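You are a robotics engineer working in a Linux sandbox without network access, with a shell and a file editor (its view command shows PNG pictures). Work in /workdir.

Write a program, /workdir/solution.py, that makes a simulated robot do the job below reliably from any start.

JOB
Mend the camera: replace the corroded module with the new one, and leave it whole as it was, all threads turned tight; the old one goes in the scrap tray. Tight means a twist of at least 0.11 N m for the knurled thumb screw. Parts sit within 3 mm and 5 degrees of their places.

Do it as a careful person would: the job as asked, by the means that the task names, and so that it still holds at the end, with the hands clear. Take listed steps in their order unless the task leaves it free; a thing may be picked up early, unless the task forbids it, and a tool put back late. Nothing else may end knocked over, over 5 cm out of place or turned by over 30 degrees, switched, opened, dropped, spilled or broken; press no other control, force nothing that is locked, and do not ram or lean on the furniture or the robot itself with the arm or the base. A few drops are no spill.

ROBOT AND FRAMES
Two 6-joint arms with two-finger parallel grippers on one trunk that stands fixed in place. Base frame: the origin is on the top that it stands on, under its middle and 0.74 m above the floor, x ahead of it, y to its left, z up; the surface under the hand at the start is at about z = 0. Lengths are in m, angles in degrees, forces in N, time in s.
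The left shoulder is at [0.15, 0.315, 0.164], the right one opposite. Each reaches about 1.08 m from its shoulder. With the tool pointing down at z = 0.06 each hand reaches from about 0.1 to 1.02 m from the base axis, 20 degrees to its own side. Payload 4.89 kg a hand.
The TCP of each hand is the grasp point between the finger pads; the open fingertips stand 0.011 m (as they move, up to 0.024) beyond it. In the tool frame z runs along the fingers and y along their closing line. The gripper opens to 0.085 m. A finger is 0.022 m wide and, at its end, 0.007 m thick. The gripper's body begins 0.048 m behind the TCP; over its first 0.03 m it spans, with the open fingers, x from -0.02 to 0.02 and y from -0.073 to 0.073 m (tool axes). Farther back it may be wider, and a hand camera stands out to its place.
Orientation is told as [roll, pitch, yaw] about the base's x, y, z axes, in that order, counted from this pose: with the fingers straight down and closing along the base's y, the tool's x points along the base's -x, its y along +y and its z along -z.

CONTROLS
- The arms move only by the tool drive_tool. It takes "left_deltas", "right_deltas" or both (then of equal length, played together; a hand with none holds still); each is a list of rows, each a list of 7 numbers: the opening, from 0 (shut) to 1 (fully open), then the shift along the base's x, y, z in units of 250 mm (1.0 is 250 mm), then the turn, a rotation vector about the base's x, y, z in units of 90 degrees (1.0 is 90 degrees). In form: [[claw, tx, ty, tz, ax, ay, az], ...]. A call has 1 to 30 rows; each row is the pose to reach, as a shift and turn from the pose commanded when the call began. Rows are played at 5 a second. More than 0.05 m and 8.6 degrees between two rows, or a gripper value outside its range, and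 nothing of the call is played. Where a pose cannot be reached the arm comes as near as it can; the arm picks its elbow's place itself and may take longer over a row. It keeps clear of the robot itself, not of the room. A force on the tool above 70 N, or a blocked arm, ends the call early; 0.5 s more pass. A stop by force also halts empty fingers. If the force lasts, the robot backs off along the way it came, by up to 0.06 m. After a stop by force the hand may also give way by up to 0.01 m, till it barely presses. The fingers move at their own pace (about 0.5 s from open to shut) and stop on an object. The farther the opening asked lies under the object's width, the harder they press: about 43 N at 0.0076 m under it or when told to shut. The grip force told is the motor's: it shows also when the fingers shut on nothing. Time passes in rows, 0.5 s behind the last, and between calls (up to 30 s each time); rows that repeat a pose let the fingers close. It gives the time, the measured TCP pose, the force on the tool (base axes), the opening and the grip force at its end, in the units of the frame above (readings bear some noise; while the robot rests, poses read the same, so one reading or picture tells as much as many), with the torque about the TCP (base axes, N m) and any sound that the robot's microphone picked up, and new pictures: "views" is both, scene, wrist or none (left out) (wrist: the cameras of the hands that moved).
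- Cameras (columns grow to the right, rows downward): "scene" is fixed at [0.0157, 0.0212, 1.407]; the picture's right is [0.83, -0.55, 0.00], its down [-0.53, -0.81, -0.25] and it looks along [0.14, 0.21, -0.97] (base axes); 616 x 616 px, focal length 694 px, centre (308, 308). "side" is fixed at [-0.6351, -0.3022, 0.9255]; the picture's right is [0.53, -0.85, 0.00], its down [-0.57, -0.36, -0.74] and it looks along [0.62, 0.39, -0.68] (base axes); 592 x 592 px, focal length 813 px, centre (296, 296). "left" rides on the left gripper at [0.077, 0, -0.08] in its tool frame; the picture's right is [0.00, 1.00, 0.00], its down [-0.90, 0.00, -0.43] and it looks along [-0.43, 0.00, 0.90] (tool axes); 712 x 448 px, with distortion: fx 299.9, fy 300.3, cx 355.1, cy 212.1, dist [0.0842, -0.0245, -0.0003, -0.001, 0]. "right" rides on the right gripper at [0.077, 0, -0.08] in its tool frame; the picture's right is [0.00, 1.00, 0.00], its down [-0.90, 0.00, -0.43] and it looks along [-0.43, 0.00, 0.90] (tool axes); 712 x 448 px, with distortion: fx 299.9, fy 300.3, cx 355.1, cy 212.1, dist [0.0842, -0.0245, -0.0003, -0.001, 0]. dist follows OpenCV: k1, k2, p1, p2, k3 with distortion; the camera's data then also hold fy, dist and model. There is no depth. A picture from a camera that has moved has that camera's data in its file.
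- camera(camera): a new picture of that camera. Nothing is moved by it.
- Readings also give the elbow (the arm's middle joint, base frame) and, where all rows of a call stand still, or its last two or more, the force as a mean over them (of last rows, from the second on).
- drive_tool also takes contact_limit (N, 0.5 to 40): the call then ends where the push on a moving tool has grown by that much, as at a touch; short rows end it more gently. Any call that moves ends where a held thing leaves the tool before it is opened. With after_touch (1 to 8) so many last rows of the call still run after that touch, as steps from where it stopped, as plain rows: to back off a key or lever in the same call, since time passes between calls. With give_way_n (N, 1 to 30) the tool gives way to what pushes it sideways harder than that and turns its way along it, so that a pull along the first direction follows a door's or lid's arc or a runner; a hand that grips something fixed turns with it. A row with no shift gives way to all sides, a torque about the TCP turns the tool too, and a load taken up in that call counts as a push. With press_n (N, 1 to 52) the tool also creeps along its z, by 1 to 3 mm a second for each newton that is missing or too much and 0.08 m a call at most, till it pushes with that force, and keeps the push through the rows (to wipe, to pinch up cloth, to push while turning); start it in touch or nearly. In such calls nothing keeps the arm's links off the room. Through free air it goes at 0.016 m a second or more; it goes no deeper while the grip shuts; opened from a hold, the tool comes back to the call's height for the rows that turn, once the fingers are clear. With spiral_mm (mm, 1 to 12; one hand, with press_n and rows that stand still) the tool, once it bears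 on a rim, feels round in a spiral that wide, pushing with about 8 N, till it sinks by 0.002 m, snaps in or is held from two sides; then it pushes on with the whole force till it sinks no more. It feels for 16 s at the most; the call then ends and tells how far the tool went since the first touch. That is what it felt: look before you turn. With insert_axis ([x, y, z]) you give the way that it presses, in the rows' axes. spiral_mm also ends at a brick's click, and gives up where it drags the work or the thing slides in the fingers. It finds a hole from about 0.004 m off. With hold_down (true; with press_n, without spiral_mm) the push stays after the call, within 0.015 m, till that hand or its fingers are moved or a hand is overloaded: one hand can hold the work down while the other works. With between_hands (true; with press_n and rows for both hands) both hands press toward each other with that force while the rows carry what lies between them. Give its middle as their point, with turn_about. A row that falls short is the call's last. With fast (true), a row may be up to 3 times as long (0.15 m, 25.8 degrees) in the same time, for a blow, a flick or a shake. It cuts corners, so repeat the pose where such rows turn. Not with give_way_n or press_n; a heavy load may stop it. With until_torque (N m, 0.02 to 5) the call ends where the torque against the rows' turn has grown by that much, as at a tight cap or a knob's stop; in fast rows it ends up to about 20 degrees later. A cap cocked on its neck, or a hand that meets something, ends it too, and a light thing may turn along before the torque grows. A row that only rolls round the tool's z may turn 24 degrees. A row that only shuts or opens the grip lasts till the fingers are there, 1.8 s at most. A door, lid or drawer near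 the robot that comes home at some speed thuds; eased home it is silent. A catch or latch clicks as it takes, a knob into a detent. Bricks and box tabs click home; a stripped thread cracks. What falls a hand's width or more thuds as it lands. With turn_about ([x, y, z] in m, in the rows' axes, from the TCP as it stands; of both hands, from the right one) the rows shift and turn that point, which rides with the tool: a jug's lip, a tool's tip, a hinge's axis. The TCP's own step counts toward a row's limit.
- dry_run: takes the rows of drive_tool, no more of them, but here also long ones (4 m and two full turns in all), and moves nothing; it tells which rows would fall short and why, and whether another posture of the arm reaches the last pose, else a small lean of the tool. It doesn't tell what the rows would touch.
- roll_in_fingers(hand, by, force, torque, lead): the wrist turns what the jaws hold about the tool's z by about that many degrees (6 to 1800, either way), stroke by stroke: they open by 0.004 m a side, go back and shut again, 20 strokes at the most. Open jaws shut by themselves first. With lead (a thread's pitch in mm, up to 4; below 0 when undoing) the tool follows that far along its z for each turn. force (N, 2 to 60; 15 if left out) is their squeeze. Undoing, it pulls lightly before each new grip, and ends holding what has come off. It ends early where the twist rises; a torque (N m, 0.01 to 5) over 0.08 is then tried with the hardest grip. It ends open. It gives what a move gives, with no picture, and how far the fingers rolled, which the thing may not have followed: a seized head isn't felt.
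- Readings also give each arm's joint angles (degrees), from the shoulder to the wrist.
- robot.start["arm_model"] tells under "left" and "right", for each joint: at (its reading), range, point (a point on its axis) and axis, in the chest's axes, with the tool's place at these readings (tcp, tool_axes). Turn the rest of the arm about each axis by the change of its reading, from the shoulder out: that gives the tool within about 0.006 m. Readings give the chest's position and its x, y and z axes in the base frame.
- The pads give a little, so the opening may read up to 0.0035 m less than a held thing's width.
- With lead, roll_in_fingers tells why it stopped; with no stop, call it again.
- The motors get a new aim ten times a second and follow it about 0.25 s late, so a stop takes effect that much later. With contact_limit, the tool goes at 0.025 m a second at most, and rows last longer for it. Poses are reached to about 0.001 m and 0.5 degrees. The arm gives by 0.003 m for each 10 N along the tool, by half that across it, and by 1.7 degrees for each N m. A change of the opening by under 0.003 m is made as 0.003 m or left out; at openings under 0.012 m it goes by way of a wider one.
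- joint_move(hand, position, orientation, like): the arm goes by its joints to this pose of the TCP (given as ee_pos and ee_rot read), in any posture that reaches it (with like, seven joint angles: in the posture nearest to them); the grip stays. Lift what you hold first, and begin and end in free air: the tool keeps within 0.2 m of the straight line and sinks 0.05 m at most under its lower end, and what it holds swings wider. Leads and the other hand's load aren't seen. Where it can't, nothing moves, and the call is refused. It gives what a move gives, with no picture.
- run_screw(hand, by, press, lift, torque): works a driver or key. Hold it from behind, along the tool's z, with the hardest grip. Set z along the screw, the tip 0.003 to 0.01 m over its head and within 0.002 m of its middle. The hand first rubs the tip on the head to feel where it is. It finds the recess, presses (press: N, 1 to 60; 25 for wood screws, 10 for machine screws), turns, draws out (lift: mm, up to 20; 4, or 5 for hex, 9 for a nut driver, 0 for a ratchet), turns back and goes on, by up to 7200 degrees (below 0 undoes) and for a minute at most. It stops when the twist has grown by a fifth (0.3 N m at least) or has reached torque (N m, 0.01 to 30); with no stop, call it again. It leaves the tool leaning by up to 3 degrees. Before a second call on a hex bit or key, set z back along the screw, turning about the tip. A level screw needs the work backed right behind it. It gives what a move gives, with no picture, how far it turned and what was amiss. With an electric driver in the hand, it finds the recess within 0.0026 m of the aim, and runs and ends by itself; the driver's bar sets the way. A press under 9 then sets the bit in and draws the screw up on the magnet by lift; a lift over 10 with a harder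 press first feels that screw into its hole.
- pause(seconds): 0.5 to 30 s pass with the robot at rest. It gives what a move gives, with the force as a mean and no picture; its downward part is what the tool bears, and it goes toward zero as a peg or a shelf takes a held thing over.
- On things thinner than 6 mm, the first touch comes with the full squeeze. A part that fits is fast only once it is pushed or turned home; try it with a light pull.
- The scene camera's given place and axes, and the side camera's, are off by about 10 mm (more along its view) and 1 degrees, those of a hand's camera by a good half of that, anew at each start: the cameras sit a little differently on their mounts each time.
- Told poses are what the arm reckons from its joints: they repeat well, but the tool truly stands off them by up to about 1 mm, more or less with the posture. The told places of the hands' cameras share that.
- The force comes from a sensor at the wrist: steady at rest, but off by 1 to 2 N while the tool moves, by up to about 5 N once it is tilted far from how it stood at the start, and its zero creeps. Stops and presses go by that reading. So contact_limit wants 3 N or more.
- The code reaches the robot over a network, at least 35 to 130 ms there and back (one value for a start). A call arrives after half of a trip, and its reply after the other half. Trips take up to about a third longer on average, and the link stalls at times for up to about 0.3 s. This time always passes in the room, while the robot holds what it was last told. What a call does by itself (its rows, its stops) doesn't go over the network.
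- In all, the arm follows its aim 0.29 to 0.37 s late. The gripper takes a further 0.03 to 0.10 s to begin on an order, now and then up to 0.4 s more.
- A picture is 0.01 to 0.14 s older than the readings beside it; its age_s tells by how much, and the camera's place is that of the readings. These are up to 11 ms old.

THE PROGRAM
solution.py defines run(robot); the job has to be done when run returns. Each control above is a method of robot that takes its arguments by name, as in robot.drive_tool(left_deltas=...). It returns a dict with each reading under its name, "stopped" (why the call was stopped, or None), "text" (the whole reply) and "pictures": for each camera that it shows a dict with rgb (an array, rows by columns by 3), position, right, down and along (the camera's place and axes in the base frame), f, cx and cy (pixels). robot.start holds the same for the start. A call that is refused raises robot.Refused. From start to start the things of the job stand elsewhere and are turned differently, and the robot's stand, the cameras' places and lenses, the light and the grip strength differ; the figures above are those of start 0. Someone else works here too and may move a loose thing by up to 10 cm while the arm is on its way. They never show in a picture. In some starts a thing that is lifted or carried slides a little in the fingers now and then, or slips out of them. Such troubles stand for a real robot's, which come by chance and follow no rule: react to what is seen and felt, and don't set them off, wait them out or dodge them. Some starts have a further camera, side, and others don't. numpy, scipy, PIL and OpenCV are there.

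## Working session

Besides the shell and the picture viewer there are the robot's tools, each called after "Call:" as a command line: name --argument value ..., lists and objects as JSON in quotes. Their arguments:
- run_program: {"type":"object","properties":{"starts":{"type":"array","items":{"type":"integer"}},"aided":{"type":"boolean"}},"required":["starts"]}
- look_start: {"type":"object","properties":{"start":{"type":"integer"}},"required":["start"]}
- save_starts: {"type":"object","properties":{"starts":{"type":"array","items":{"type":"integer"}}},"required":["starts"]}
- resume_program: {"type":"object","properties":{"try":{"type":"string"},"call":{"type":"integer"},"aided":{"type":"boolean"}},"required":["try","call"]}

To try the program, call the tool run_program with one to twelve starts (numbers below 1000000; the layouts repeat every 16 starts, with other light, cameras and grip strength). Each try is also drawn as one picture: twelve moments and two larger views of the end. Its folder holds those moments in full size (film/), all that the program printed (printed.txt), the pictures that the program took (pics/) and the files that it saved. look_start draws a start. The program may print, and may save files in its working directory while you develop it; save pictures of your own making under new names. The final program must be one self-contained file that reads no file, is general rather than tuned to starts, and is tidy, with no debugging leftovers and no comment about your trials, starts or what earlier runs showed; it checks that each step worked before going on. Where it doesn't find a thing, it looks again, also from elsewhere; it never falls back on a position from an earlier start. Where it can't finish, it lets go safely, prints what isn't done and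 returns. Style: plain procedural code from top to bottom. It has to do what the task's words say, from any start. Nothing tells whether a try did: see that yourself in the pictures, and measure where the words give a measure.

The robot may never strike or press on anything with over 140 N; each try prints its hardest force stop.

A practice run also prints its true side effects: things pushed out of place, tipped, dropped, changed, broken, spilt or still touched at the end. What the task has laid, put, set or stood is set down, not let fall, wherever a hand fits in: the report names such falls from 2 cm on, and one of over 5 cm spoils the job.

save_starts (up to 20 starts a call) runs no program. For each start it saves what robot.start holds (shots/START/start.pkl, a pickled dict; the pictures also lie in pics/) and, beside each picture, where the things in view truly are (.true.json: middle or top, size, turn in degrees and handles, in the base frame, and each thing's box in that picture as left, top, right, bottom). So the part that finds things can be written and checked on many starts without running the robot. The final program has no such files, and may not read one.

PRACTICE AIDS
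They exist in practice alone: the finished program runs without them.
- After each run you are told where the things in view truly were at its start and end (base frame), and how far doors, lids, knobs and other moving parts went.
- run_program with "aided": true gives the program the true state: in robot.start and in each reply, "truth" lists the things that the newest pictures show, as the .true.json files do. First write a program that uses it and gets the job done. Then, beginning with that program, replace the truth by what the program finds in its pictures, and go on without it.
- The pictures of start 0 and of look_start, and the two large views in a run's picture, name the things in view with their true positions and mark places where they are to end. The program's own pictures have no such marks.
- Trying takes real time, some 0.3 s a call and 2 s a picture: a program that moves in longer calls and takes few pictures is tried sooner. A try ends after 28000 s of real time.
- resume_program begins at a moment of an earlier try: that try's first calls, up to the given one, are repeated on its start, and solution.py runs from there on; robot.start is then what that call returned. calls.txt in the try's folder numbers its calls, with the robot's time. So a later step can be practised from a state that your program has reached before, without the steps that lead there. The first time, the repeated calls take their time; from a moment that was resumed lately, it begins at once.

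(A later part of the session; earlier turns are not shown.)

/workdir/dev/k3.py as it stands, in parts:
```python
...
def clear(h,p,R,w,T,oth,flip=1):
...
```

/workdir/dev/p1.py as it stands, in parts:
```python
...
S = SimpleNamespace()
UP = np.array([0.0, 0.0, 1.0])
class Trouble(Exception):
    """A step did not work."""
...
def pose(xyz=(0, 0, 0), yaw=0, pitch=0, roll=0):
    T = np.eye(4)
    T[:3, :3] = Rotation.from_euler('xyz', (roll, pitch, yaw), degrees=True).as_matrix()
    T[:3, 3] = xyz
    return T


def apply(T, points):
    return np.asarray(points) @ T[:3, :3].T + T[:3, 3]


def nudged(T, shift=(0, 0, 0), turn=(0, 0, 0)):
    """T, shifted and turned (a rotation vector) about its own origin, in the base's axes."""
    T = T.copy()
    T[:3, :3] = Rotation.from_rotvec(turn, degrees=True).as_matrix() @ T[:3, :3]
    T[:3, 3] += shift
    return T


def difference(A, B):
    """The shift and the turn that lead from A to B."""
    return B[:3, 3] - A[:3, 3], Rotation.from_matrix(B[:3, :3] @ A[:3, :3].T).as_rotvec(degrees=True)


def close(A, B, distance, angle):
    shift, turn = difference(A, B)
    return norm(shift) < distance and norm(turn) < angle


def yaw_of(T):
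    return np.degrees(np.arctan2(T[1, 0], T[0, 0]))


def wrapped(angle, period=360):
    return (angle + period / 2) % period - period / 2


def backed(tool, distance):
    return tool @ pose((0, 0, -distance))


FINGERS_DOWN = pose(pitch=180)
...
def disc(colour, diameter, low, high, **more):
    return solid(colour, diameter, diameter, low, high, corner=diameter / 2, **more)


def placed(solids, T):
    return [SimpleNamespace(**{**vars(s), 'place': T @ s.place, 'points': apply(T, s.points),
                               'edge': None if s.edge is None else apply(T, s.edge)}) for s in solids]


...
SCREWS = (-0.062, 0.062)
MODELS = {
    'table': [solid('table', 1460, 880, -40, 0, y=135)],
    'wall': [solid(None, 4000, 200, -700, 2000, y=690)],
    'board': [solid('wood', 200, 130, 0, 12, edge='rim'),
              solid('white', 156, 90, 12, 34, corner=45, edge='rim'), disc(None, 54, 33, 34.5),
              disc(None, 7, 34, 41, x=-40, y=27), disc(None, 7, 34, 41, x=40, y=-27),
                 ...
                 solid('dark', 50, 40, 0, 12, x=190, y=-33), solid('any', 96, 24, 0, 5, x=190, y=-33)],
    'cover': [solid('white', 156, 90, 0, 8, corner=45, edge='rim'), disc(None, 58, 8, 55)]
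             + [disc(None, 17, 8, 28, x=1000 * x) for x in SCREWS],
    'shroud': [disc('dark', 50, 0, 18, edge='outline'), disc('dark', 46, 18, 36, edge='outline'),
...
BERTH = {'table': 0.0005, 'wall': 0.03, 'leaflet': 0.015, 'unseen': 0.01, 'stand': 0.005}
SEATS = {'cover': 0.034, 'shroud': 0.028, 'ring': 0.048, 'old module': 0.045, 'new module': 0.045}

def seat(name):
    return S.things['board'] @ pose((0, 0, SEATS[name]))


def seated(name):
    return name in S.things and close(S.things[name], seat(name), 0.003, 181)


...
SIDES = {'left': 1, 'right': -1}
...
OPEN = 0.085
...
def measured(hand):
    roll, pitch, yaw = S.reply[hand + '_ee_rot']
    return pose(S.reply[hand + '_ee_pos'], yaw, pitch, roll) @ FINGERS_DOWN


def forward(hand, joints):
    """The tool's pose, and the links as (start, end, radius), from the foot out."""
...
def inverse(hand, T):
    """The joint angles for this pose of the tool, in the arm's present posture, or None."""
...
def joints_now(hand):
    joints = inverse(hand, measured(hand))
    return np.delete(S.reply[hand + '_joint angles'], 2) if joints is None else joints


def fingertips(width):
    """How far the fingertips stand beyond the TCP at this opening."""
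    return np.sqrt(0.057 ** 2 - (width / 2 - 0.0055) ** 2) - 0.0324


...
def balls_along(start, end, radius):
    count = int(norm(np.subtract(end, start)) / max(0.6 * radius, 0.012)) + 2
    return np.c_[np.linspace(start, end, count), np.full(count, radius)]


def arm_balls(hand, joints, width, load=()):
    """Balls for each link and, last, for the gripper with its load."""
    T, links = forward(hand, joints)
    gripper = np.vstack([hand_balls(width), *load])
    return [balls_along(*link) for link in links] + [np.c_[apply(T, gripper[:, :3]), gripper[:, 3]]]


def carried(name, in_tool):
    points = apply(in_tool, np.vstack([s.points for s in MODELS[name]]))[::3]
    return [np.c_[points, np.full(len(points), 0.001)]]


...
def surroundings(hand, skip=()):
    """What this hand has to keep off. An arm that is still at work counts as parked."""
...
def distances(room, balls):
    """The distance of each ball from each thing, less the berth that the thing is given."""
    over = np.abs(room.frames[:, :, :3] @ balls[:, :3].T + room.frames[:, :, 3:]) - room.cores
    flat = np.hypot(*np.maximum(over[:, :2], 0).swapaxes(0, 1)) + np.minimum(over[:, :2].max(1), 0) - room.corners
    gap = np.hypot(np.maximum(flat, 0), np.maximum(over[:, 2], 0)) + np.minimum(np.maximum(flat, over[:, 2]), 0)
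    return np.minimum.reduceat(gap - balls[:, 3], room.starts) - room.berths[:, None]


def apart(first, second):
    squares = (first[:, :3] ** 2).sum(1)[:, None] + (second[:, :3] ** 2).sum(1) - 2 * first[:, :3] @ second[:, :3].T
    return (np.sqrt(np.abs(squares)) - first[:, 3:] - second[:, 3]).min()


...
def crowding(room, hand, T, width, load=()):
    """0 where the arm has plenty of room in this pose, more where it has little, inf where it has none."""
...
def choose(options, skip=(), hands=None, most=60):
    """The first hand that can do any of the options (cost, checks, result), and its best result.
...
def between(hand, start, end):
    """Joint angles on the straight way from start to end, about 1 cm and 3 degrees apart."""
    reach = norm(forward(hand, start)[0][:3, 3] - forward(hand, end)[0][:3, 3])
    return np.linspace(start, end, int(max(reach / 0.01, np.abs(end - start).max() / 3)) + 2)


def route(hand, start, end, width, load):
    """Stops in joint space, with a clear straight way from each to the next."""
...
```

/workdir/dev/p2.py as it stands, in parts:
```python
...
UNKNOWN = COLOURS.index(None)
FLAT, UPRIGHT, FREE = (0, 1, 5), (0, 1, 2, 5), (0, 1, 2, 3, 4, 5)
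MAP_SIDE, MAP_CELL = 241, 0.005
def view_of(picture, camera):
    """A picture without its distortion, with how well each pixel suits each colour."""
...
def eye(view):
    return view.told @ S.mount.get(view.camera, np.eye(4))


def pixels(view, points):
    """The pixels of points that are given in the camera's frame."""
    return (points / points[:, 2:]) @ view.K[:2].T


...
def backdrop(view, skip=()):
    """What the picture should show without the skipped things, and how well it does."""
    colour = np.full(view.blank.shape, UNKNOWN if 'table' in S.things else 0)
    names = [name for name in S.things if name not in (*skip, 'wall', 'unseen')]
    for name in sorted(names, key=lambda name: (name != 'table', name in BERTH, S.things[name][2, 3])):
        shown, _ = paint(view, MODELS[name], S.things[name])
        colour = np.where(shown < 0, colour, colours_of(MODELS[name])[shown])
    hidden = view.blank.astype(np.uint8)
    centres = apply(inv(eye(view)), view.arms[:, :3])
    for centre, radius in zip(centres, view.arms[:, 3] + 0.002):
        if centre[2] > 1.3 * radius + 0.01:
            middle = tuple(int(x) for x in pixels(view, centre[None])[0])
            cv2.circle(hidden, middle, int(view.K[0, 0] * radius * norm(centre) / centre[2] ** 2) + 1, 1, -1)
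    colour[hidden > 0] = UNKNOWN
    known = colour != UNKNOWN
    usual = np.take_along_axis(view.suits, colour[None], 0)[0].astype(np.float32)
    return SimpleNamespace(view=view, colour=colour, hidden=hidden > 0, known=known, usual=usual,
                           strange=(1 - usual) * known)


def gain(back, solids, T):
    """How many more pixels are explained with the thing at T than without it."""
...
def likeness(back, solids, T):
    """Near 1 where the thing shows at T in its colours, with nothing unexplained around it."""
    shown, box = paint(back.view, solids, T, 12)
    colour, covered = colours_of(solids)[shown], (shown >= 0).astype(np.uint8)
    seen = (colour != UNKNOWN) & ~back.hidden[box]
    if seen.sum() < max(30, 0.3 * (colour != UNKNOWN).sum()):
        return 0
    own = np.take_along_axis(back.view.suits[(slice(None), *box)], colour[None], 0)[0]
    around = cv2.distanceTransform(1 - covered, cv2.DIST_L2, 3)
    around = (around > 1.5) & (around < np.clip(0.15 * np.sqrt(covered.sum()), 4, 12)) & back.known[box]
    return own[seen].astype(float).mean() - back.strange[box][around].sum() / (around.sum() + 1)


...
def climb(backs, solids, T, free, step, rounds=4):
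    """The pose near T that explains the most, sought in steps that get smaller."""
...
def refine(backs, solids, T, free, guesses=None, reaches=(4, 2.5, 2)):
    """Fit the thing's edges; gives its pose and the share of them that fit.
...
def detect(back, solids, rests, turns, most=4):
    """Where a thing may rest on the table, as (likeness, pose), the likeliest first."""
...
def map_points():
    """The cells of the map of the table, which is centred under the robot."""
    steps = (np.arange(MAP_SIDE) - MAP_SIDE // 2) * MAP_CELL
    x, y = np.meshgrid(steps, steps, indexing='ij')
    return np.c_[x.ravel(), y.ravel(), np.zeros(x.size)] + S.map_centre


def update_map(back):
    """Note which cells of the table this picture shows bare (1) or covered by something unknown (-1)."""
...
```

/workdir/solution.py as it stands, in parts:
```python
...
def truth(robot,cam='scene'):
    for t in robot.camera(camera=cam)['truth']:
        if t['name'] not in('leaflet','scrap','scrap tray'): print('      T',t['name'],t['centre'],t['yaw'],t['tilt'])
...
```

```bash
cd /workdir/dev; python3 - <<'EOF'
s=open('p1.py').read()
s=s.replace("disc(None, 58, 8, 55)]\n             + [disc(None, 17, 8, 28, x=1000 * x) for x in SCREWS],","disc(None, 58, 8, 35), disc(None, 55, 35, 46),\n              disc(None, 42, 46, 55)] + [disc(None, 17, 8, 28, x=1000 * x) for x in SCREWS],")
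open('p1.py','w').write(s)
s=open('p2.py').read()
s=s.replace("""    for name in sorted(names, key=lambda name: (name != 'table', name in BERTH, S.things[name][2, 3])):
""","""    for name in sorted(names, key=lambda name: corners_of(name, S.things[name])[:, 2].max()):
""")
s=s.replace("""    return own[seen].astype(float).mean() - back.strange[box][around].sum() / (around.sum() + 1)
""","""    corners = pixels(back.view, apply(inv(eye(back.view)) @ T, np.vstack([s.points for s in solids])))
    in_sight = ((corners > 0) & (corners < back.known.shape[::-1])).all(1).mean() * seen.sum() / (colour != UNKNOWN).sum()
    spill = back.strange[box][around].sum() / (around.sum() + 1)
    return (own[seen].astype(float).mean() - spill) * min(0.4 + in_sight, 1)
""")
open('p2.py','w').write(s)
s=open('p1.py').read()
s=s.replace('''def seat(name):''','''def corners_of(name, T):
    return apply(T, np.vstack([s.points for s in MODELS[name]]))


def seat(name):''')
s=s.replace("points = apply(in_tool, np.vstack([s.points for s in MODELS[name]]))[::3]","points = np.vstack([apply(in_tool, s.points[::1 + len(s.points) // 20]) for s in MODELS[name]])")
open('p1.py','w').write(s)
EOF
cat > p3.py <<'EOF'


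# ---------------------------------------------------------------- moving

STILL = (0, 0, 0)


def play(steps, **options):
    """Drive the working hand by steps (opening, shift, turn). True if it went all the way."""
    hand = S.hand
    rows = [[float(x) for x in (width / OPEN, *np.divide(shift, 0.25), *np.divide(turn, 90))]
            for width, shift, turn in steps]
    S.reply = S.robot.drive_tool(**{hand + '_deltas': rows}, **options)
    whole = not S.reply['stopped'] and 'out of reach' not in S.reply['text']
    S.width[hand] = steps[-1][0]
    S.aim[hand] = nudged(S.aim[hand], *steps[-1][1:]) if whole and 'press_n' not in options else measured(hand)
    if S.held and opening() < S.held.width - 0.006:
        name, S.held = S.held.name, None
        S.last_seen[name] = measured(hand)
        raise Trouble('the %s slipped out of the fingers' % name)
    return whole


def opening():
    return S.reply[S.hand + '_gripper_width']


def force():
    return np.array(S.reply[S.hand + '_force'])


def set_fingers(width):
    play([(width, STILL, STILL)] * 3)


def follow(poses, width=None, **options):
    """Drive through these poses, one to a row."""
    width = S.width[S.hand] if width is None else width
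    poses = list(poses) + [poses[-1]]
    while poses:
        steps = []
        while poses and len(steps) < 30 and (not steps or norm(steps[-1][2]) < 110):
            steps.append((width, *difference(S.aim[S.hand], poses.pop(0))))
        if not play(steps, **options):
            return False
    return True


def straight(T, step=0.02, **options):
    start = S.aim[S.hand]
    shift, turn = difference(start, T)
    count = int(max(norm(shift) / step, norm(turn) / 6)) + 1
    return follow([nudged(start, shift * k / count, turn * k / count) for k in range(1, count + 1)], **options)


def shift_by(shift, step=0.02, **options):
    return straight(nudged(S.aim[S.hand], shift), step, **options)


def feel_down(depth):
    """Go down till something is touched. True at a touch."""
    return not shift_by(-depth * UP, 0.002, contact_limit=4) and bool(S.reply['stopped'])


def settle(T):
    """Take out what is left of the arm's error."""
    for _ in range(3):
        shift, turn = difference(measured(S.hand), T)
        if norm(shift) < 0.0003 and norm(turn) < 0.25:
            return
        straight(nudged(S.aim[S.hand], shift, turn))


def go(T, width=None):
    """Bring the working hand to T by a clear way."""
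    hand = S.hand
    width = S.width[hand] if width is None else width
    end = inverse(hand, T)
    if end is None:
        raise Trouble('a pose is out of the reach of the %s arm' % hand)
    load = carried(S.held.name, S.held.in_tool) if S.held else ()
    stops = route(hand, joints_now(hand), end, S.held.width if S.held else max(width, opening()), load)
    for start, stop in zip(stops, stops[1:]):
        way, poses = [forward(hand, joints)[0] for joints in between(hand, start, stop)], [S.aim[hand]]
        for this, ahead in zip(way, way[1:] + [None]):
            if ahead is None or not close(poses[-1], ahead, 0.036, 7):
                poses.append(this)
        if not follow(poses[1:], width):
            raise Trouble('the %s arm was held up on its way' % hand)


def take_over(hand):
    """Make this the working hand; the other one gets out of its way."""
    if hand != S.hand:
        go(forward(S.hand, S.parked[S.hand])[0])
        S.hand = hand
    if hand not in S.mount:
        survey_board()


def plan_parking(hand):
    """A pose high up in which this arm leaves the board to the other one."""
    column = balls_along(S.things['board'][:3, 3], S.things['board'][:3, 3] + 0.6 * UP, 0.05)
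    places = [pose(S.base[hand] + apply(pose(yaw=a), (0.35, 0, 0.3)), a) @ FINGERS_DOWN for a in range(0, 360, 20)]
    options = []
    for T in [measured(hand)] + places:
        joints = inverse(hand, T)
        if joints is not None:
            room = [apart(balls, column) for balls in arm_balls(hand, joints, OPEN)[2:]]
            options.append((-20 * (min(min(room), 0.2) + min(room[-1], 0.2)), [(T, OPEN, ())], joints))
    joints = choose(options, hands=[hand])[1]
    return joints_now(hand) if joints is None else joints


# ---------------------------------------------------------------- looking

LYING = [pose((0, 0, 0.015), pitch=90), pose((0, 0, 0.015), pitch=90) @ pose(yaw=90)]
RESTS = {'old module': LYING + [pose((0, 0, 0.021))], 'new module': LYING + [pose((0, 0, 0.021))]}
SYMMETRY = {'cover': 180, 'tray': 180, 'shroud': 30, 'ring': 30, 'old module': 180, 'new module': 180}
ROUND = ('shroud', 'ring')
SURE = 0.55


def photo(camera=None):
    camera = camera or S.hand
    return view_of(S.robot.camera(camera=camera)['pictures'][camera], camera)


def look_at(point, distance, yaw=None):
    """A picture of this point by the working hand, from about that yaw if one is given; None if it can't."""
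    sight = [balls_along((0.077, 0, -0.08), (0.012, 0, distance - 0.05), 0.008)]
    options = []
    for turn in range(0, 360, 15):
        for pitch, roll in ((0, 0), (20, 0), (-20, 0), (0, 20), (0, -20), (40, 0), (-40, 0)):
            T = backed(pose(point, turn, pitch, roll) @ FINGERS_DOWN, distance)
            cost = (abs(pitch) + abs(roll)) / 40 + (0 if yaw is None else abs(wrapped(turn - yaw)) / 25)
            options.append((cost, [(T, OPEN, sight)], T))
    _, T = choose(options, skip=('cover', 'shroud', 'tray'), hands=[S.hand], most=30)
    if T is None:
        return None
    go(T, OPEN)
    return photo()


def move_board(T):
    """Put the board at T, with all that belongs to it."""
    for name in [name for name in SEATS if seated(name)]:
        S.things[name] = T @ inv(S.things['board']) @ S.things[name]
    for name in ('table', 'wall', 'fittings', 'unseen', 'board'):
        if name in S.things:
            S.things[name] = T


def assembly():
    """The names and the solids of the board and of the parts that sit on it."""
    names = ['board'] + [name for name in SEATS if seated(name)]
    return names, [s for name in names for s in placed(MODELS[name], inv(S.things['board']) @ S.things[name])]


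def survey_board():
    """Measure the board and how the working hand's camera sits, from high up and then from nearby."""
    views = []
    for distance, yaws in ((0.34, (0, 120, 240)), (0.15, (270, 180, 90, 0))):
        for yaw in yaws:
            views.append(look_at(apply(S.things['board'], (0, 0, 0.02)), distance, yaw_of(S.things['board']) + yaw))
        views = [view for view in views if view is not None]
        names, solids = assembly()
        backs, guesses = [], []
        for view in views:
            back = backdrop(view, names)
            _, T = climb([back], solids, S.things['board'], UPRIGHT, 0.004 if S.hand in S.mount else 0.016, 6)
            if likeness(back, solids, T) > SURE:
                backs.append(back)
                guesses.append(T)
        T, share = refine(backs, solids, S.things['board'], FLAT, guesses) if len(backs) > 1 else (None, 0)
        if share < 0.4:
            S.mount.pop(S.hand, None)
            raise Trouble('the camera on its board could not be made out')
        move_board(T)
        if 'unseen' in S.things:
            survey_table(views)
    for view in views:
        update_map(backdrop(view))


def facing(views, T):
    """T or T turned end for end, whichever suits the fittings beside the board."""
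    backs = [backdrop(view, ('fittings',)) for view in views]
    return max((T, T @ pose(yaw=180)), key=lambda T: sum(gain(back, MODELS['fittings'], T) for back in backs))


def survey_table(views):
    """Find the leaflet, the tray and the new module, as far as these pictures show them."""
    move_board(facing(views, S.things['board']))
    backs, solids = [backdrop(view, ('leaflet',)) for view in views], MODELS['leaflet']
    turns = yaw_of(S.things['board']) + np.array([-25, 0, 25])
    found = [climb(backs, solids, T, FLAT, 0.02, 4) for back in backs for _, T in detect(back, solids, [np.eye(4)], turns, 1)]
    if found:
        T = max(found, key=lambda result: result[0])[1]
        if max(likeness(back, solids, T) for back in backs) > 0.4:
            S.things['leaflet'] = T
            del S.things['unseen']
    for name in ('tray', 'new module'):
        found = [entry for view in views for entry in sightings(name, backdrop(view, (name,)))]
        if found:
            S.things[name] = max(found, key=lambda entry: entry[0])[1]


def board_guesses():
    """Where the board may be: by the pictures of the start, then by looking round with each hand."""
    solids = MODELS['board'] + placed(MODELS['cover'], pose((0, 0, SEATS['cover'])))
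    for attempt in range(9):
        S.things = {'stand': np.eye(4)}
        if attempt == 0:
            views = S.first_views
        else:
            S.hand = list(SIDES)[attempt % 2]
            heading = -SIDES[S.hand] * 40 * (attempt // 2)
            go(pose(S.base[S.hand] + apply(pose(yaw=heading), (0.35, 0, 0.28)), heading) @ FINGERS_DOWN, OPEN)
            views = [photo(), photo('scene')]
        found = [entry for view in views for entry in detect(backdrop(view), solids, [np.eye(4)], range(0, 180, 30))]
        if found and max(entry[0] for entry in found) > SURE:
            yield facing(views, max(found, key=lambda entry: entry[0])[1])


def find_bench():
    for hand in SIDES:
        S.hand = hand
        shift_by(max(0.44 - S.aim[hand][2, 3], 0) * UP, 0.035)
        S.parked[hand] = joints_now(hand)
    for T in board_guesses():
        S.things.update({name: T for name in ('table', 'wall', 'board', 'fittings', 'unseen')})
        S.things.update({name: seat(name) for name in SEATS if name != 'new module'})
        S.hands = sorted(SIDES, key=lambda hand: norm(S.base[hand] - T[:3, 3]))
        S.hand, S.map_centre, S.map = S.hands[0], T[:3, 3], np.zeros(MAP_SIDE ** 2, int)
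        try:
            survey_board()
        except Trouble as trouble:
            print('Looking again:', trouble)
            continue
        near, far = S.hands
        S.parked[near] = joints_now(near)
        S.parked[far] = plan_parking(far)
        S.parked[near] = plan_parking(near)
        if np.abs(S.parked[far] - joints_now(far)).max() > 3:
            S.hand = far
            take_over(near)
        return
    raise Trouble('the camera was not found')


def fitted(name, back, T, step, free=FLAT):
    """The likeness and the pose of a thing that is roughly at T."""
    free = [axis for axis in free if axis != 5 or name not in ROUND]
    _, T = climb([back], MODELS[name], T, [axis for axis in free if axis not in (3, 4)], step)
    T, _ = refine([back], MODELS[name], T, free)
    return likeness(back, MODELS[name], T), T


def sightings(name, back):
    """Where this picture shows the thing resting on the table, as (likeness, pose)."""
    turns = [0] if name in ROUND else range(0, 360 if name in RESTS else 180, 20)
    room = surroundings(S.hand, (name, 'table', 'unseen'))
    found = [fitted(name, back, T, 0.002) for like, T in
             detect(back, MODELS[name], RESTS.get(name, [np.eye(4)]), turns) if like > SURE - 0.15]
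    return [(like, T) for like, T in found
            if like > SURE and distances(room, np.array([[*T[:2, 3], 0.012, 0]])).min() > -0.003]


def sight(name, view):
    """Note where this picture shows the thing: where it is expected, or else anywhere. True if it does."""
    back = backdrop(view, (name,))
    before = S.things.get(name, S.last_seen.get(name))
    found = [fitted(name, back, before, 0.003)] if name in S.things else []
    if not found or found[0][0] < SURE + 0.1:
        found += sightings(name, back)
    like, T = max(found, key=lambda entry: entry[0], default=(0, None))
    if like < SURE:
        return False
    if name in S.yaws:
        T = nudged(T, turn=UP * (S.yaws[name] + wrapped(yaw_of(T) - S.yaws[name], SYMMETRY[name]) - yaw_of(T)))
    S.things[name] = T
    update_map(backdrop(view))
    return True


def lose(name):
    if name in S.things:
        S.last_seen[name] = S.things.pop(name)


def search(name):
    """Look for a thing: where it was last, where the scene camera suggests, then all over the table."""
    lose(name)
    take_over(S.hands[0])
    last = S.last_seen.get(name, S.things['board'])[:3, 3] * (1, 1, 0)
    grid = [apply(S.things['board'], (x, y, 0)) for x in np.arange(-0.48, 0.5, 0.16) for y in np.arange(-0.21, 0.4, 0.16)]
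    hints = [T[:3, 3] for _, T in sightings(name, backdrop(photo('scene')))]
    for point in [last] * (name in S.last_seen) + hints + sorted(grid, key=lambda point: norm(point - last)):
        view = look_at(point, 0.24)
        if view is not None and sight(name, view):
            return
    raise Trouble('the %s was not found' % name)


def look_again(name):
    """Make sure of where a thing is, by a look from nearby."""
    for attempt in range(4):
        if name not in S.things:
            search(name)
        before = S.things[name]
        view = look_at(before[:3, 3], 0.17, None if attempt == 0 else S.random.uniform(0, 360))
        if view is None or (sight(name, view) and close(before, S.things[name], 0.03, 181)):
            return
        if S.things[name] is before:
            lose(name)
    raise Trouble('the %s could not be made out' % name)


# ---------------------------------------------------------------- the thumb screws

HEAD, HEAD_HEIGHT, PITCH, THREAD = 0.016, 0.0695, 0.0007, 6.3 * 360
LOOSE, FIRM = HEAD + 0.011, HEAD - 0.009
TIGHT = 0.17


def swing_round(point):
    """A hand that can turn a screw at this point, and the widest run of poses for it, anticlockwise."""
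    for least in (11, 5):
        for hand in S.hands:
            room, runs, before = surroundings(hand, ('cover',)), [[]], None
            for yaw in range(0, 720, 12):
                T = pose(point, yaw) @ FINGERS_DOWN
                if crowding(room, hand, T, LOOSE) == np.inf:
                    runs.append([])
                    continue
                wrist = inverse(hand, T)[5]
                if runs[-1] and abs(wrist - before) > 20:
                    runs.append([])
                runs[-1].append(T)
                before = wrist
            run = max(runs, key=len)
            if len(run) >= least:
                spare = max(len(run) - 25, 0)
                return hand, run[spare // 2:][:25]
    raise Trouble('a thumb screw is out of reach')


def reach_screw(x):
    """Put the open fingers round this screw's head. Gives the poses between which the hand may turn."""
    point = apply(S.things['board'], (x, 0, HEAD_HEIGHT + PITCH * min(S.undone[x], THREAD) / 360))
    take_over(swing_round(point)[0])
    point[:2] = apply(S.things['board'], (x, 0, 0))[:2]
    hand, run = swing_round(point)
    _, entry = choose([(0, [(backed(T, 0.055), LOOSE, ())], k) for k, T in enumerate(run)], hands=[hand])
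    if entry is None or hand != S.hand:
        raise Trouble('a thumb screw is out of reach')
    go(backed(run[entry], 0.055), LOOSE)
    if not (straight(backed(run[entry], 0.025)) and straight(run[entry], 0.004, contact_limit=8)):
        raise Trouble('the fingers do not fit round a thumb screw')
    return SimpleNamespace(x=x, first=run[0], span=12 * (len(run) - 1), at=12 * entry)


def roll(screw, to, width, rise=0, **options):
    """Turn the hand about the screw to this angle within its run. True if it got there."""
    start, by = S.aim[S.hand], to - screw.at
    shift = screw.first[:3, 3] - start[:3, 3]
    shift[2] = HEAD_HEIGHT + PITCH * np.clip(S.undone[screw.x] + by * (width == FIRM), 0, THREAD) / 360 + rise - start[2, 3]
    count = int(abs(by) / 23.5) + 1
    steps = [(width, STILL, STILL)] * 2 + [(width, shift * k / count, UP * by * k / count) for k in range(1, count + 1)]
    whole = play(steps, **options)
    now = to if whole else screw.at + by / 2 + wrapped(yaw_of(S.aim[S.hand]) - yaw_of(start) - by / 2)
    if width == FIRM:
        if abs(opening() - HEAD) > 0.003:
            raise Trouble('the fingers missed a thumb screw')
        S.undone[screw.x] += now - screw.at
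    screw.at = now
    return whole


def leave_screw():
    set_fingers(LOOSE)
    shift_by(0.055 * UP)


def undo_screw(x):
    """Turn a thumb screw off its thread, and leave it hanging in the cover."""
    screw = reach_screw(x)
    for extra in range(0, 1801, 360):
        while S.undone[x] < THREAD + extra:
            if not (roll(screw, 0, LOOSE) and roll(screw, screw.span, FIRM)):
                raise Trouble('a thumb screw does not turn')
        low = S.aim[S.hand]
        free = shift_by(0.004 * UP, 0.001, contact_limit=6) and abs(opening() - HEAD) < 0.003
        straight(low)
        if free:
            S.undone[x] = THREAD
            return leave_screw()
    raise Trouble('a thumb screw does not come off')


def twist():
    return S.reply[S.hand + '_torque'][2]


def tighten_screw(x):
    screw = reach_screw(x)
    while True:
        if not roll(screw, screw.span, LOOSE):
            raise Trouble('the hand is held up at a thumb screw')
        if not roll(screw, 0, FIRM, -0.0005, until_torque=0.07) and S.undone[x] < THREAD / 3:
            break
        if S.undone[x] < -900:
            S.undone[x] = THREAD
            raise Trouble('a thumb screw does not take its thread')
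    for _ in range(4):
        roll(screw, min(screw.span, max(screw.at, 130)), LOOSE)
        idle = []
        for _ in range(3):
            set_fingers(LOOSE)
            idle.append(twist())
        readings = [0, 0]
        while screw.at > 5 and min(readings[-2:]) < TIGHT:
            roll(screw, screw.at - (5 if readings[-1] < TIGHT - 0.04 else 2), FIRM)
            readings.append(twist() - np.mean(idle))
        if min(readings[-2:]) >= TIGHT:
            print('Thumb screw tightened to %.2f N m.' % readings[-1])
            S.undone[x] = 0
            return leave_screw()
    raise Trouble('a thumb screw does not get tight')


# ---------------------------------------------------------------- the parts

ROUND_GRIPS = {'cover': (0.058, 0.011), 'shroud': (0.050, 0.011), 'ring': (0.038, 0.002)}
CARRY, HOVER = 0.082, 0.06


def grips(name):
    """Ways to hold a part: its lean from the part's axis, the tool in the part's frame, the width, a cost."""
    found = []

    def add(frame, lean, width, cost):
        for side in (0, 180):
            tool = backed(frame @ pose(yaw=side) @ FINGERS_DOWN, fingertips(width))
            found.append(SimpleNamespace(lean=lean, tool=tool, width=width, cost=cost))

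    if name in ROUND_GRIPS:
        width, height = ROUND_GRIPS[name]
        for yaw in range(0, 180, 15):
            add(pose((0, 0, height), yaw), 0, width, 0)
        return found
    for yaw in range(0, 360, 90):
        for lean in (0, 35, 40, 45, 50, 55, 65, 75, 90, 105, 120, 135):
            across = np.interp(lean, (0, 30, 45, 60, 90, 135), (0, -3, -5, -7, -9, -5)) / 1000
            along = np.interp(lean, (0, 30, 45, 60, 90, 135), (-8, -4.5, -2.5, -1, -5, -6)) / 1000
            add(pose(yaw=yaw) @ pose((across, 0, along), pitch=lean), lean, 0.030, abs(lean - 45) / 100 * (lean > 0))
    for yaw in range(0, 360, 15):
        for lean in (30, 45, 60, 75, 90):
            sine = np.sin(np.radians(lean))
            add(pose(yaw=yaw) @ pose((-0.004 * sine, 0, 0.0045 + 0.011 * sine), pitch=lean), 180, 0.013, 0.7)
        add(pose(yaw=yaw) @ pose((-0.005, 0, 0), pitch=90) @ pose(yaw=90), 180, 0.042, 1.5)
    return found


def open_for(width):
    return width + (0.016 if width > 0.045 else 0.011)


def raised(name, T):
    """The part at T, lifted to where it is carried."""
    return nudged(T, max(CARRY - corners_of(name, T)[:, 2].min(), 0.01) * UP)


def usable(name, T):
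    """The grips by which a part at T can be taken from above."""
    return [grip for grip in grips(name) if (T @ grip.tool)[2, 2] < -0.4
            and abs((T @ grip.tool)[2, 1]) < (0.25 if grip.width == 0.030 else 0.95)]


def way_options(name, start, goals, to_seat):
    """Options for taking a part from start to one of the goals (cost, pose)."""
    options = []
    for grip in usable(name, start):
        if to_seat and grip.lean > 55:
            continue
        wide, load = open_for(grip.width), carried(name, inv(grip.tool))
        taking = [(start @ grip.tool, wide, ()), (backed(start @ grip.tool, HOVER), wide, ()),
                  (raised(name, start) @ grip.tool, grip.width, load)]
        for cost, goal in goals:
            leaving = [(goal @ grip.tool, grip.width + 0.008, ()), (raised(name, goal) @ grip.tool, grip.width, load),
                       (backed(goal @ grip.tool, HOVER), grip.width + 0.008, ())]
            options.append((cost + grip.cost, taking + leaving, (grip, goal)))
    return options


def seat_goals(name):
    turns = [0] if name == 'cover' else range(0, 360, SYMMETRY[name])
    return [(0.5 * (turn > 0) * (name in ROUND), seat(name) @ pose(yaw=turn)) for turn in turns]


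def tray_goals(start):
    """The old module set on the tray's floor the way it stands or lies now."""
    middle = S.things['tray'][:3, 3] + 0.004 * UP
    return [(0, T) for T in resting('old module', start, middle, range(0, 360, 30))]


def resting(name, T, place, turns):
    """Poses of the part as it is at T, but level, standing on this place and turned by these angles."""
    axis = np.argmax(np.abs(T[2, :3]))
    tilt = np.cross(T[:3, axis] * np.sign(T[2, axis]), UP)
    level = nudged(T, -T[:3, 3], np.degrees(np.arcsin(norm(tilt))) * tilt / max(norm(tilt), 1e-9))
    level[2, 3] -= corners_of(name, level)[:, 2].min()
    return [pose(place, turn) @ level for turn in turns]


def free_places(name, T, turns):
    """Goals (cost, pose) on bare table for a part that is now at T."""
    for_module = name in RESTS
    bare = cv2.distanceTransform((S.map > 0).reshape(MAP_SIDE, -1).astype(np.uint8), cv2.DIST_L2, 5) * MAP_CELL
    cells = np.arange(MAP_SIDE ** 2).reshape(MAP_SIDE, -1)[::4, ::4].ravel()
    points = map_points()[cells[bare.ravel()[cells] > 0.03]]
    room = surroundings(S.hand, (name, 'table', 'unseen'))
    shunned = [(apply(S.things['board'], (x, 0, 0)), 0.11) for x in (-0.12, 0.12)]
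    shunned += [(S.things[key][:3, 3], reach) for key, reach in (('new module', 0.2), ('tray', 0.15))
                if key in S.things and key != name and not seated(key)]
    shunned += [(S.base[hand] * (1, 1, 0), 0.26) for hand in SIDES] + [(place, 0.1) for place in S.bad_places]
    costs = 8 * norm(points - T[:3, 3], axis=1)
    for centre, reach in shunned:
        costs += 40 * np.maximum(reach - norm(points - centre, axis=1), 0)
    goals = []
    for shape in resting(name, T, STILL, turns):
        outline = corners_of(name, shape)[::4] * (1, 1, 0)
        all_points = (points[:, None] + outline).reshape(-1, 3)
        index = np.clip(np.round((all_points - S.map_centre)[:, :2] / MAP_CELL).astype(int) + MAP_SIDE // 2, 0, MAP_SIDE - 1)
        spare = bare[index[:, 0], index[:, 1]].reshape(len(points), -1).min(1)
        total = costs + (60 * np.maximum(0.06 - spare, 0) if for_module else 40 * np.maximum(0.03 - spare, 0))
        taken = []
        for k in np.argsort(total):
            balls = np.c_[points[k] + outline + 0.01 * UP, np.zeros(len(outline))]
            if spare[k] > 0.012 and all(norm(points[k] - place) > 0.05 for place in taken) \
                    and distances(room, np.vstack([balls, [*points[k], 0]])).min() > 0.018:
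                taken.append(points[k])
                goals.append((total[k], nudged(shape, points[k])))
                if len(taken) == 6:
                    break
    return sorted(goals, key=lambda goal: goal[0])


def plan(name, where):
    """The hand, the grip and the goal for bringing a part to the 'seat', the 'tray' or the 'table'.

    Where the part can't go to its seat directly, the goal is a place from which it can.
    """
    start = S.things[name]
    skip = (name, 'old module', 'new module') if name == 'ring' else (name,)
    if where == 'seat':
        goals = seat_goals(name)
        hand, found = choose(way_options(name, start, goals, True), skip, S.hands[:1])
        if found:
            return (hand, *found, where)
        stages = [(cost, T) for cost, T in free_places(name, start, range(0, 360, 30))[:48]
                  if choose(way_options(name, T, goals, True), skip, S.hands[:1], 1)[1]][:12]
        hand, found = choose(way_options(name, start, stages, False), skip)
        where = 'table'
    else:
        goals = tray_goals(start) if where == 'tray' else free_places(name, start, (0, 45, -45, 90, -90))
        hand, found = choose(way_options(name, start, goals, False), skip)
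    if not found:
        raise Trouble('there is no room to move the %s' % name)
    return (hand, *found, where)


def pick(name, grip):
    """Take a part from the pose above it, and lift it."""
    start = S.things[name]
    tool, plugged = start @ grip.tool, name in RESTS and seated(name)
    straight(backed(tool, 0.022))
    settle(backed(tool, 0.022))
    if not shift_by(0.022 * tool[:3, 2], 0.003, contact_limit=6) and not close(measured(S.hand), tool, 0.003, 3):
        lose(name)
        raise Trouble('the fingers came down on something at the %s' % name)
    set_fingers(max(grip.width - 0.009, 0))
    if abs(opening() - grip.width) > 0.003:
        lose(name)
        raise Trouble('the fingers missed the %s' % name)
    in_tool = inv(measured(S.hand)) @ start
    in_tool[1, 3] = inv(grip.tool)[1, 3]
    if name in RESTS:
        in_tool[:3, :3] = grip.tool[:3, :3].T
    S.held = SimpleNamespace(name=name, width=opening(), in_tool=in_tool)
    lose(name)
    if not shift_by((0.026 if plugged else 0.014) * UP, 0.002, **({} if plugged else {'contact_limit': 15})) \
            or force()[2] < -12:
        straight(tool, 0.004)
        S.held, S.things[name] = None, start
        raise Trouble('the %s is stuck' % name)
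    if not straight(raised(name, start) @ grip.tool):
        raise Trouble('the hand was held up while lifting the %s' % name)


def check_hold():
    """See whether the held part has slid in the fingers."""
    held, tool = S.held, measured(S.hand)
    like, T = fitted(held.name, backdrop(photo()), tool @ held.in_tool, 0.003, FREE)
    return like, T


def height_over(goal):
    return (measured(S.hand) @ S.held.in_tool)[2, 3] - goal[2, 3]


def release():
    held, S.held = S.held, None
    S.things[held.name] = measured(S.hand) @ held.in_tool
    set_fingers(held.width + 0.008)
    straight(backed(S.aim[S.hand], HOVER))
    set_fingers(OPEN if held.width > 0.035 else 0.045)


def set_down(goal):
    """Lower the held part onto the table or into the tray, and let go."""
    straight(nudged(goal, 0.016 * UP) @ inv(S.held.in_tool), 0.006, contact_limit=6)
    if not S.reply['stopped']:
        feel_down(0.022)
    if height_over(goal) > 0.012:
        S.bad_places.append(goal[:3, 3])
        raise Trouble('something is in the way under the %s' % S.held.name)
    release()


def put_in_seat(goal):
    """Lower the held part into its seat, feeling for the way in if it catches, and let go."""
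    name = S.held.name
    lead = {'cover': 0.011, 'shroud': 0.011, 'ring': 0.022}.get(name, 0.011)
    above = nudged(goal, lead * UP) @ inv(S.held.in_tool)
    settle(raised(name, goal) @ inv(S.held.in_tool))
    if shift_by((lead - height_over(goal)) * UP, 0.004, contact_limit=5):
        settle(above)
        feel_down(lead + 0.003)
    for _ in range(3):
        if height_over(goal) < 0.002:
            break
        play([(S.width[S.hand], STILL, STILL)] * 3, press_n=48 if name in RESTS else 8, spiral_mm=4, insert_axis=[0, 0, -1])
        straight(nudged(measured(S.hand), 0.012 * UP * (name in RESTS)), 0.002, contact_limit=40)
    if height_over(goal) > 0.003:
        raise Trouble('the %s does not go into its seat' % name)
    release()


def recover():
    """After a mishap: lay down what the hand holds, and lift the hand clear."""
    if S.held:
        name = S.held.name
        shift_by((raised(name, S.things['board']) - measured(S.hand) @ S.held.in_tool)[2, 3] * UP)
        T = measured(S.hand) @ S.held.in_tool
        load = carried(name, S.held.in_tool)
        rest = S.last_seen[name]
        options = [(cost, [(goal @ inv(S.held.in_tool), S.held.width + 0.008, ()),
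                           (raised(name, goal) @ inv(S.held.in_tool), S.held.width, load)], goal)
                   for cost, goal in free_places(name, nudged(rest, T[:3, 3] - rest[:3, 3]), range(0, 360, 30))]
        goal = choose(options, hands=[S.hand])[1]
        if goal is None:
            raise Trouble('there is no place to lay down the %s' % name)
        go(raised(name, goal) @ inv(S.held.in_tool))
        set_down(goal)
    else:
        set_fingers(min(max(opening() + 0.008, S.width[S.hand]), OPEN))
        shift_by(max(0.125 - S.aim[S.hand][2, 3], 0) * UP)


def bring(name, where):
    """Bring a part to its 'seat', into the 'tray' or onto the 'table'."""
    for _ in range(6):
        if where == 'tray':
            look_again('tray')
        if not seated(name):
            look_again(name)
        hand, grip, goal, target = plan(name, where)
        if hand not in S.mount:
            take_over(hand)
            continue
        take_over(hand)
        start = S.things[name]
        go(backed(start @ grip.tool, HOVER), open_for(grip.width))
        if not seated(name):
            if not sight(name, photo()):
                lose(name)
            if name not in S.things or not close(start, S.things[name], 0.005, 6):
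                continue
        pick(name, grip)
        go(raised(name, goal) @ inv(S.held.in_tool))
        check_hold()
        if target == 'seat':
            put_in_seat(goal)
        else:
            set_down(goal)
        if name in ROUND_GRIPS:
            S.yaws[name] = yaw_of(goal)
        fitted(name, backdrop(photo(), (name,)), S.things[name], 0.002, FREE)
        if target == 'seat':
            S.things[name] = goal
        if target == where:
            return
    raise Trouble('the %s could not be taken' % name)


# ---------------------------------------------------------------- the job

def begin(robot):
    S.robot, S.reply, S.random = robot, robot.start, np.random.default_rng(0)
    chest = np.array(S.reply['chest axes']).T
    S.base = {hand: S.reply['chest position'] + chest @ S.reply['arm_model'][hand]['point'][0] for hand in SIDES}
    S.aim = {hand: measured(hand) for hand in SIDES}
    S.width = {hand: OPEN for hand in SIDES}
    S.things, S.last_seen, S.yaws, S.mount, S.parked = {'stand': np.eye(4)}, {}, {}, {}, {}
    S.hand, S.held, S.bad_places = 'left', None, []
    S.undone = {x: 0 for x in SCREWS}
    S.first_views = [view_of(picture, camera) for camera, picture in S.reply['pictures'].items()]


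def attempt(action, *arguments):
    """Do a step, with a few more tries after a mishap."""
    for tries_left in (3, 2, 1, 0):
        try:
            return action(*arguments)
        except Trouble as trouble:
            print('Mishap:', trouble)
            recover()
            if not tries_left:
                raise


def job():
    steps = [('find the camera', find_bench)]
    steps += [('find the %s' % name, look_again, name) for name in ('new module', 'tray')]
    steps += [('undo a thumb screw', undo_screw, x) for x in SCREWS]
    steps += [('take off the %s' % name, bring, name, 'table') for name in ('cover', 'shroud', 'ring')]
    steps += [('scrap the old module', bring, 'old module', 'tray')]
    steps += [('fit the %s' % name, bring, name, 'seat') for name in ('new module', 'ring', 'shroud', 'cover')]
    steps += [('tighten a thumb screw', tighten_screw, x) for x in SCREWS[::-1]]
    return steps


def run(robot):
    begin(robot)
    steps = job()
    while steps:
        try:
            attempt(*steps[0][1:])
        except (Trouble, robot.Refused) as trouble:
            print('Stopped: %s. Not done: %s.' % (trouble, '; '.join(step[0] for step in steps)))
            return
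        print('Done:', steps.pop(0)[0])
    print('The camera is mended.')
EOF
cat > harness.py <<'EOF'


# ======== practice harness (never part of the final file)
import pickle as _pk, time as _tm, traceback as _tb
_H = SimpleNamespace(n=0, truth={}, calls=0)
def _fmt(T):
    return '%s z(%s) y%.1f' % (np.round(T[:3, 3] * 1000, 1), np.round(T[:3, 2], 3), yaw_of(T))
class _Proxy:
    def __init__(s, r): s.r = r; s.start = r.start; s.Refused = r.Refused
    def camera(s, camera):
        r = s.r.camera(camera=camera); _H.n += 1; _H.calls += 1
        _H.truth = {}
        for t in r.get('truth') or []: _H.truth.setdefault(t['name'], t)
        st = {k: v for k, v in vars(S).items() if k not in ('robot', 'first_views', 'reply', 'held')}
        st['held'] = dict(vars(S.held)) if S.held else None
        st['reply'] = {k: v for k, v in S.reply.items() if k not in ('pictures', 'truth')}
        who = [f.name for f in _tb.extract_stack()][-6:-2]
        _pk.dump(dict(pic=r['pictures'][camera], cam=camera, S=st, truth=r.get('truth'), who=who), open('v%03d.pkl' % _H.n, 'wb'))
        print('  c%d pic v%03d' % (_H.calls, _H.n), camera, who[-2:])
        return r
    def drive_tool(s, **k):
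        r = s.r.drive_tool(**k); h = S.hand; _H.calls += 1
        std = ('t:', 'left_', 'right_', 'chest', 'left joints', 'right joints', 'stops so far')
        ex = [l[:170] for l in r['text'].split('\n') if not l.startswith(std)]
        who = [f.name for f in _tb.extract_stack() if f.name not in ('play', 'follow', 'drive_tool', 'wrap')][-3:]
        print('   c%d %.0f %s' % (_H.calls, r['t'], h[0]), '>'.join(who), len(k[h + '_deltas']), r[h + '_ee_pos'], r[h + '_ee_rot'], 'F', r[h + '_force'], 'Tz', r[h + '_torque'][2], 'w', r[h + '_gripper_width'], ' | '.join(ex))
        return r
_NAMES = {'cover': ('dome cover', 0.0275), 'shroud': ('lens shroud', 0.018), 'ring': ('infrared lamp ring', 0.005), 'old module': ('corroded module', 0), 'new module': ('new module', 0), 'tray': ('scrap', 0.004), 'leaflet': ('leaflet', 0.133)}
def _err(name, T):
    t = _H.truth.get(_NAMES[name][0])
    if not t: return 'no truth'
    return 'err %s truth %s yaw %s tilt %s' % (np.round((apply(T, (0, 0, _NAMES[name][1])) - t.get('centre', t.get('top'))) * 1000, 1), t.get('centre'), t['yaw'], t.get('tilt'))
def _watch(name, after):
    f = globals()[name]
    def wrap(*a, **k):
        t = _tm.process_time(); r = f(*a, **k); after(r, a, _tm.process_time() - t); return r
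    globals()[name] = wrap
_watch('fitted', lambda r, a, t: print('  FIT', a[0], 'like %.2f' % r[0], _fmt(r[1]), 'moved', np.round(difference(a[2], r[1])[0] * 1000, 1), np.round(difference(a[2], r[1])[1], 1), _err(a[0], r[1])))
_watch('refine', lambda r, a, t: len(a) > 4 and print('  CAL', len(a[0]), 'share %.2f' % r[1], _fmt(r[0]), [np.round(x * k, 2) for x, k in zip(difference(np.eye(4), S.mount.get(S.hand, np.eye(4))), (1000, 1))], _err('cover', r[0] @ pose((0, 0, .034))), '%.1fs' % t))
_watch('survey_table', lambda r, a, t: print('  TABLE', '%.1fs' % t, *['\n     %s %s %s' % (n, _fmt(S.things[n]), _err(n, S.things[n])) for n in ('leaflet', 'tray', 'new module') if n in S.things]))
_watch('plan', lambda r, a, t: print('  PLAN', a, r[0], 'lean', r[1].lean, 'w', r[1].width, r[3], 'board xy', np.round((inv(S.things['board']) @ r[2])[:3, 3] * 1000), '%.1fs' % t))
_watch('route', lambda r, a, t: t > 1 and print('  ROUTE', len(r), '%.1fs' % t))
_watch('swing_round', lambda r, a, t: print('  SWING', r[0], len(r[1])))
_run = run
def run(robot):
    _run(_Proxy(robot))
EOF
cat > mk.sh <<'EOF'
#!/bin/bash
cd /workdir/dev; cat p1.py p2.py p3.py "$@" > ../solution.py; python3 -m py_compile ../solution.py && wc -l ../solution.py
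EOF
chmod +x mk.sh; ./mk.sh harness.py; python3 -m pyflakes ../solution.py 2>&1 | head
```

```text
1410 ../solution.py
python3.13: No module named pyflakes
```

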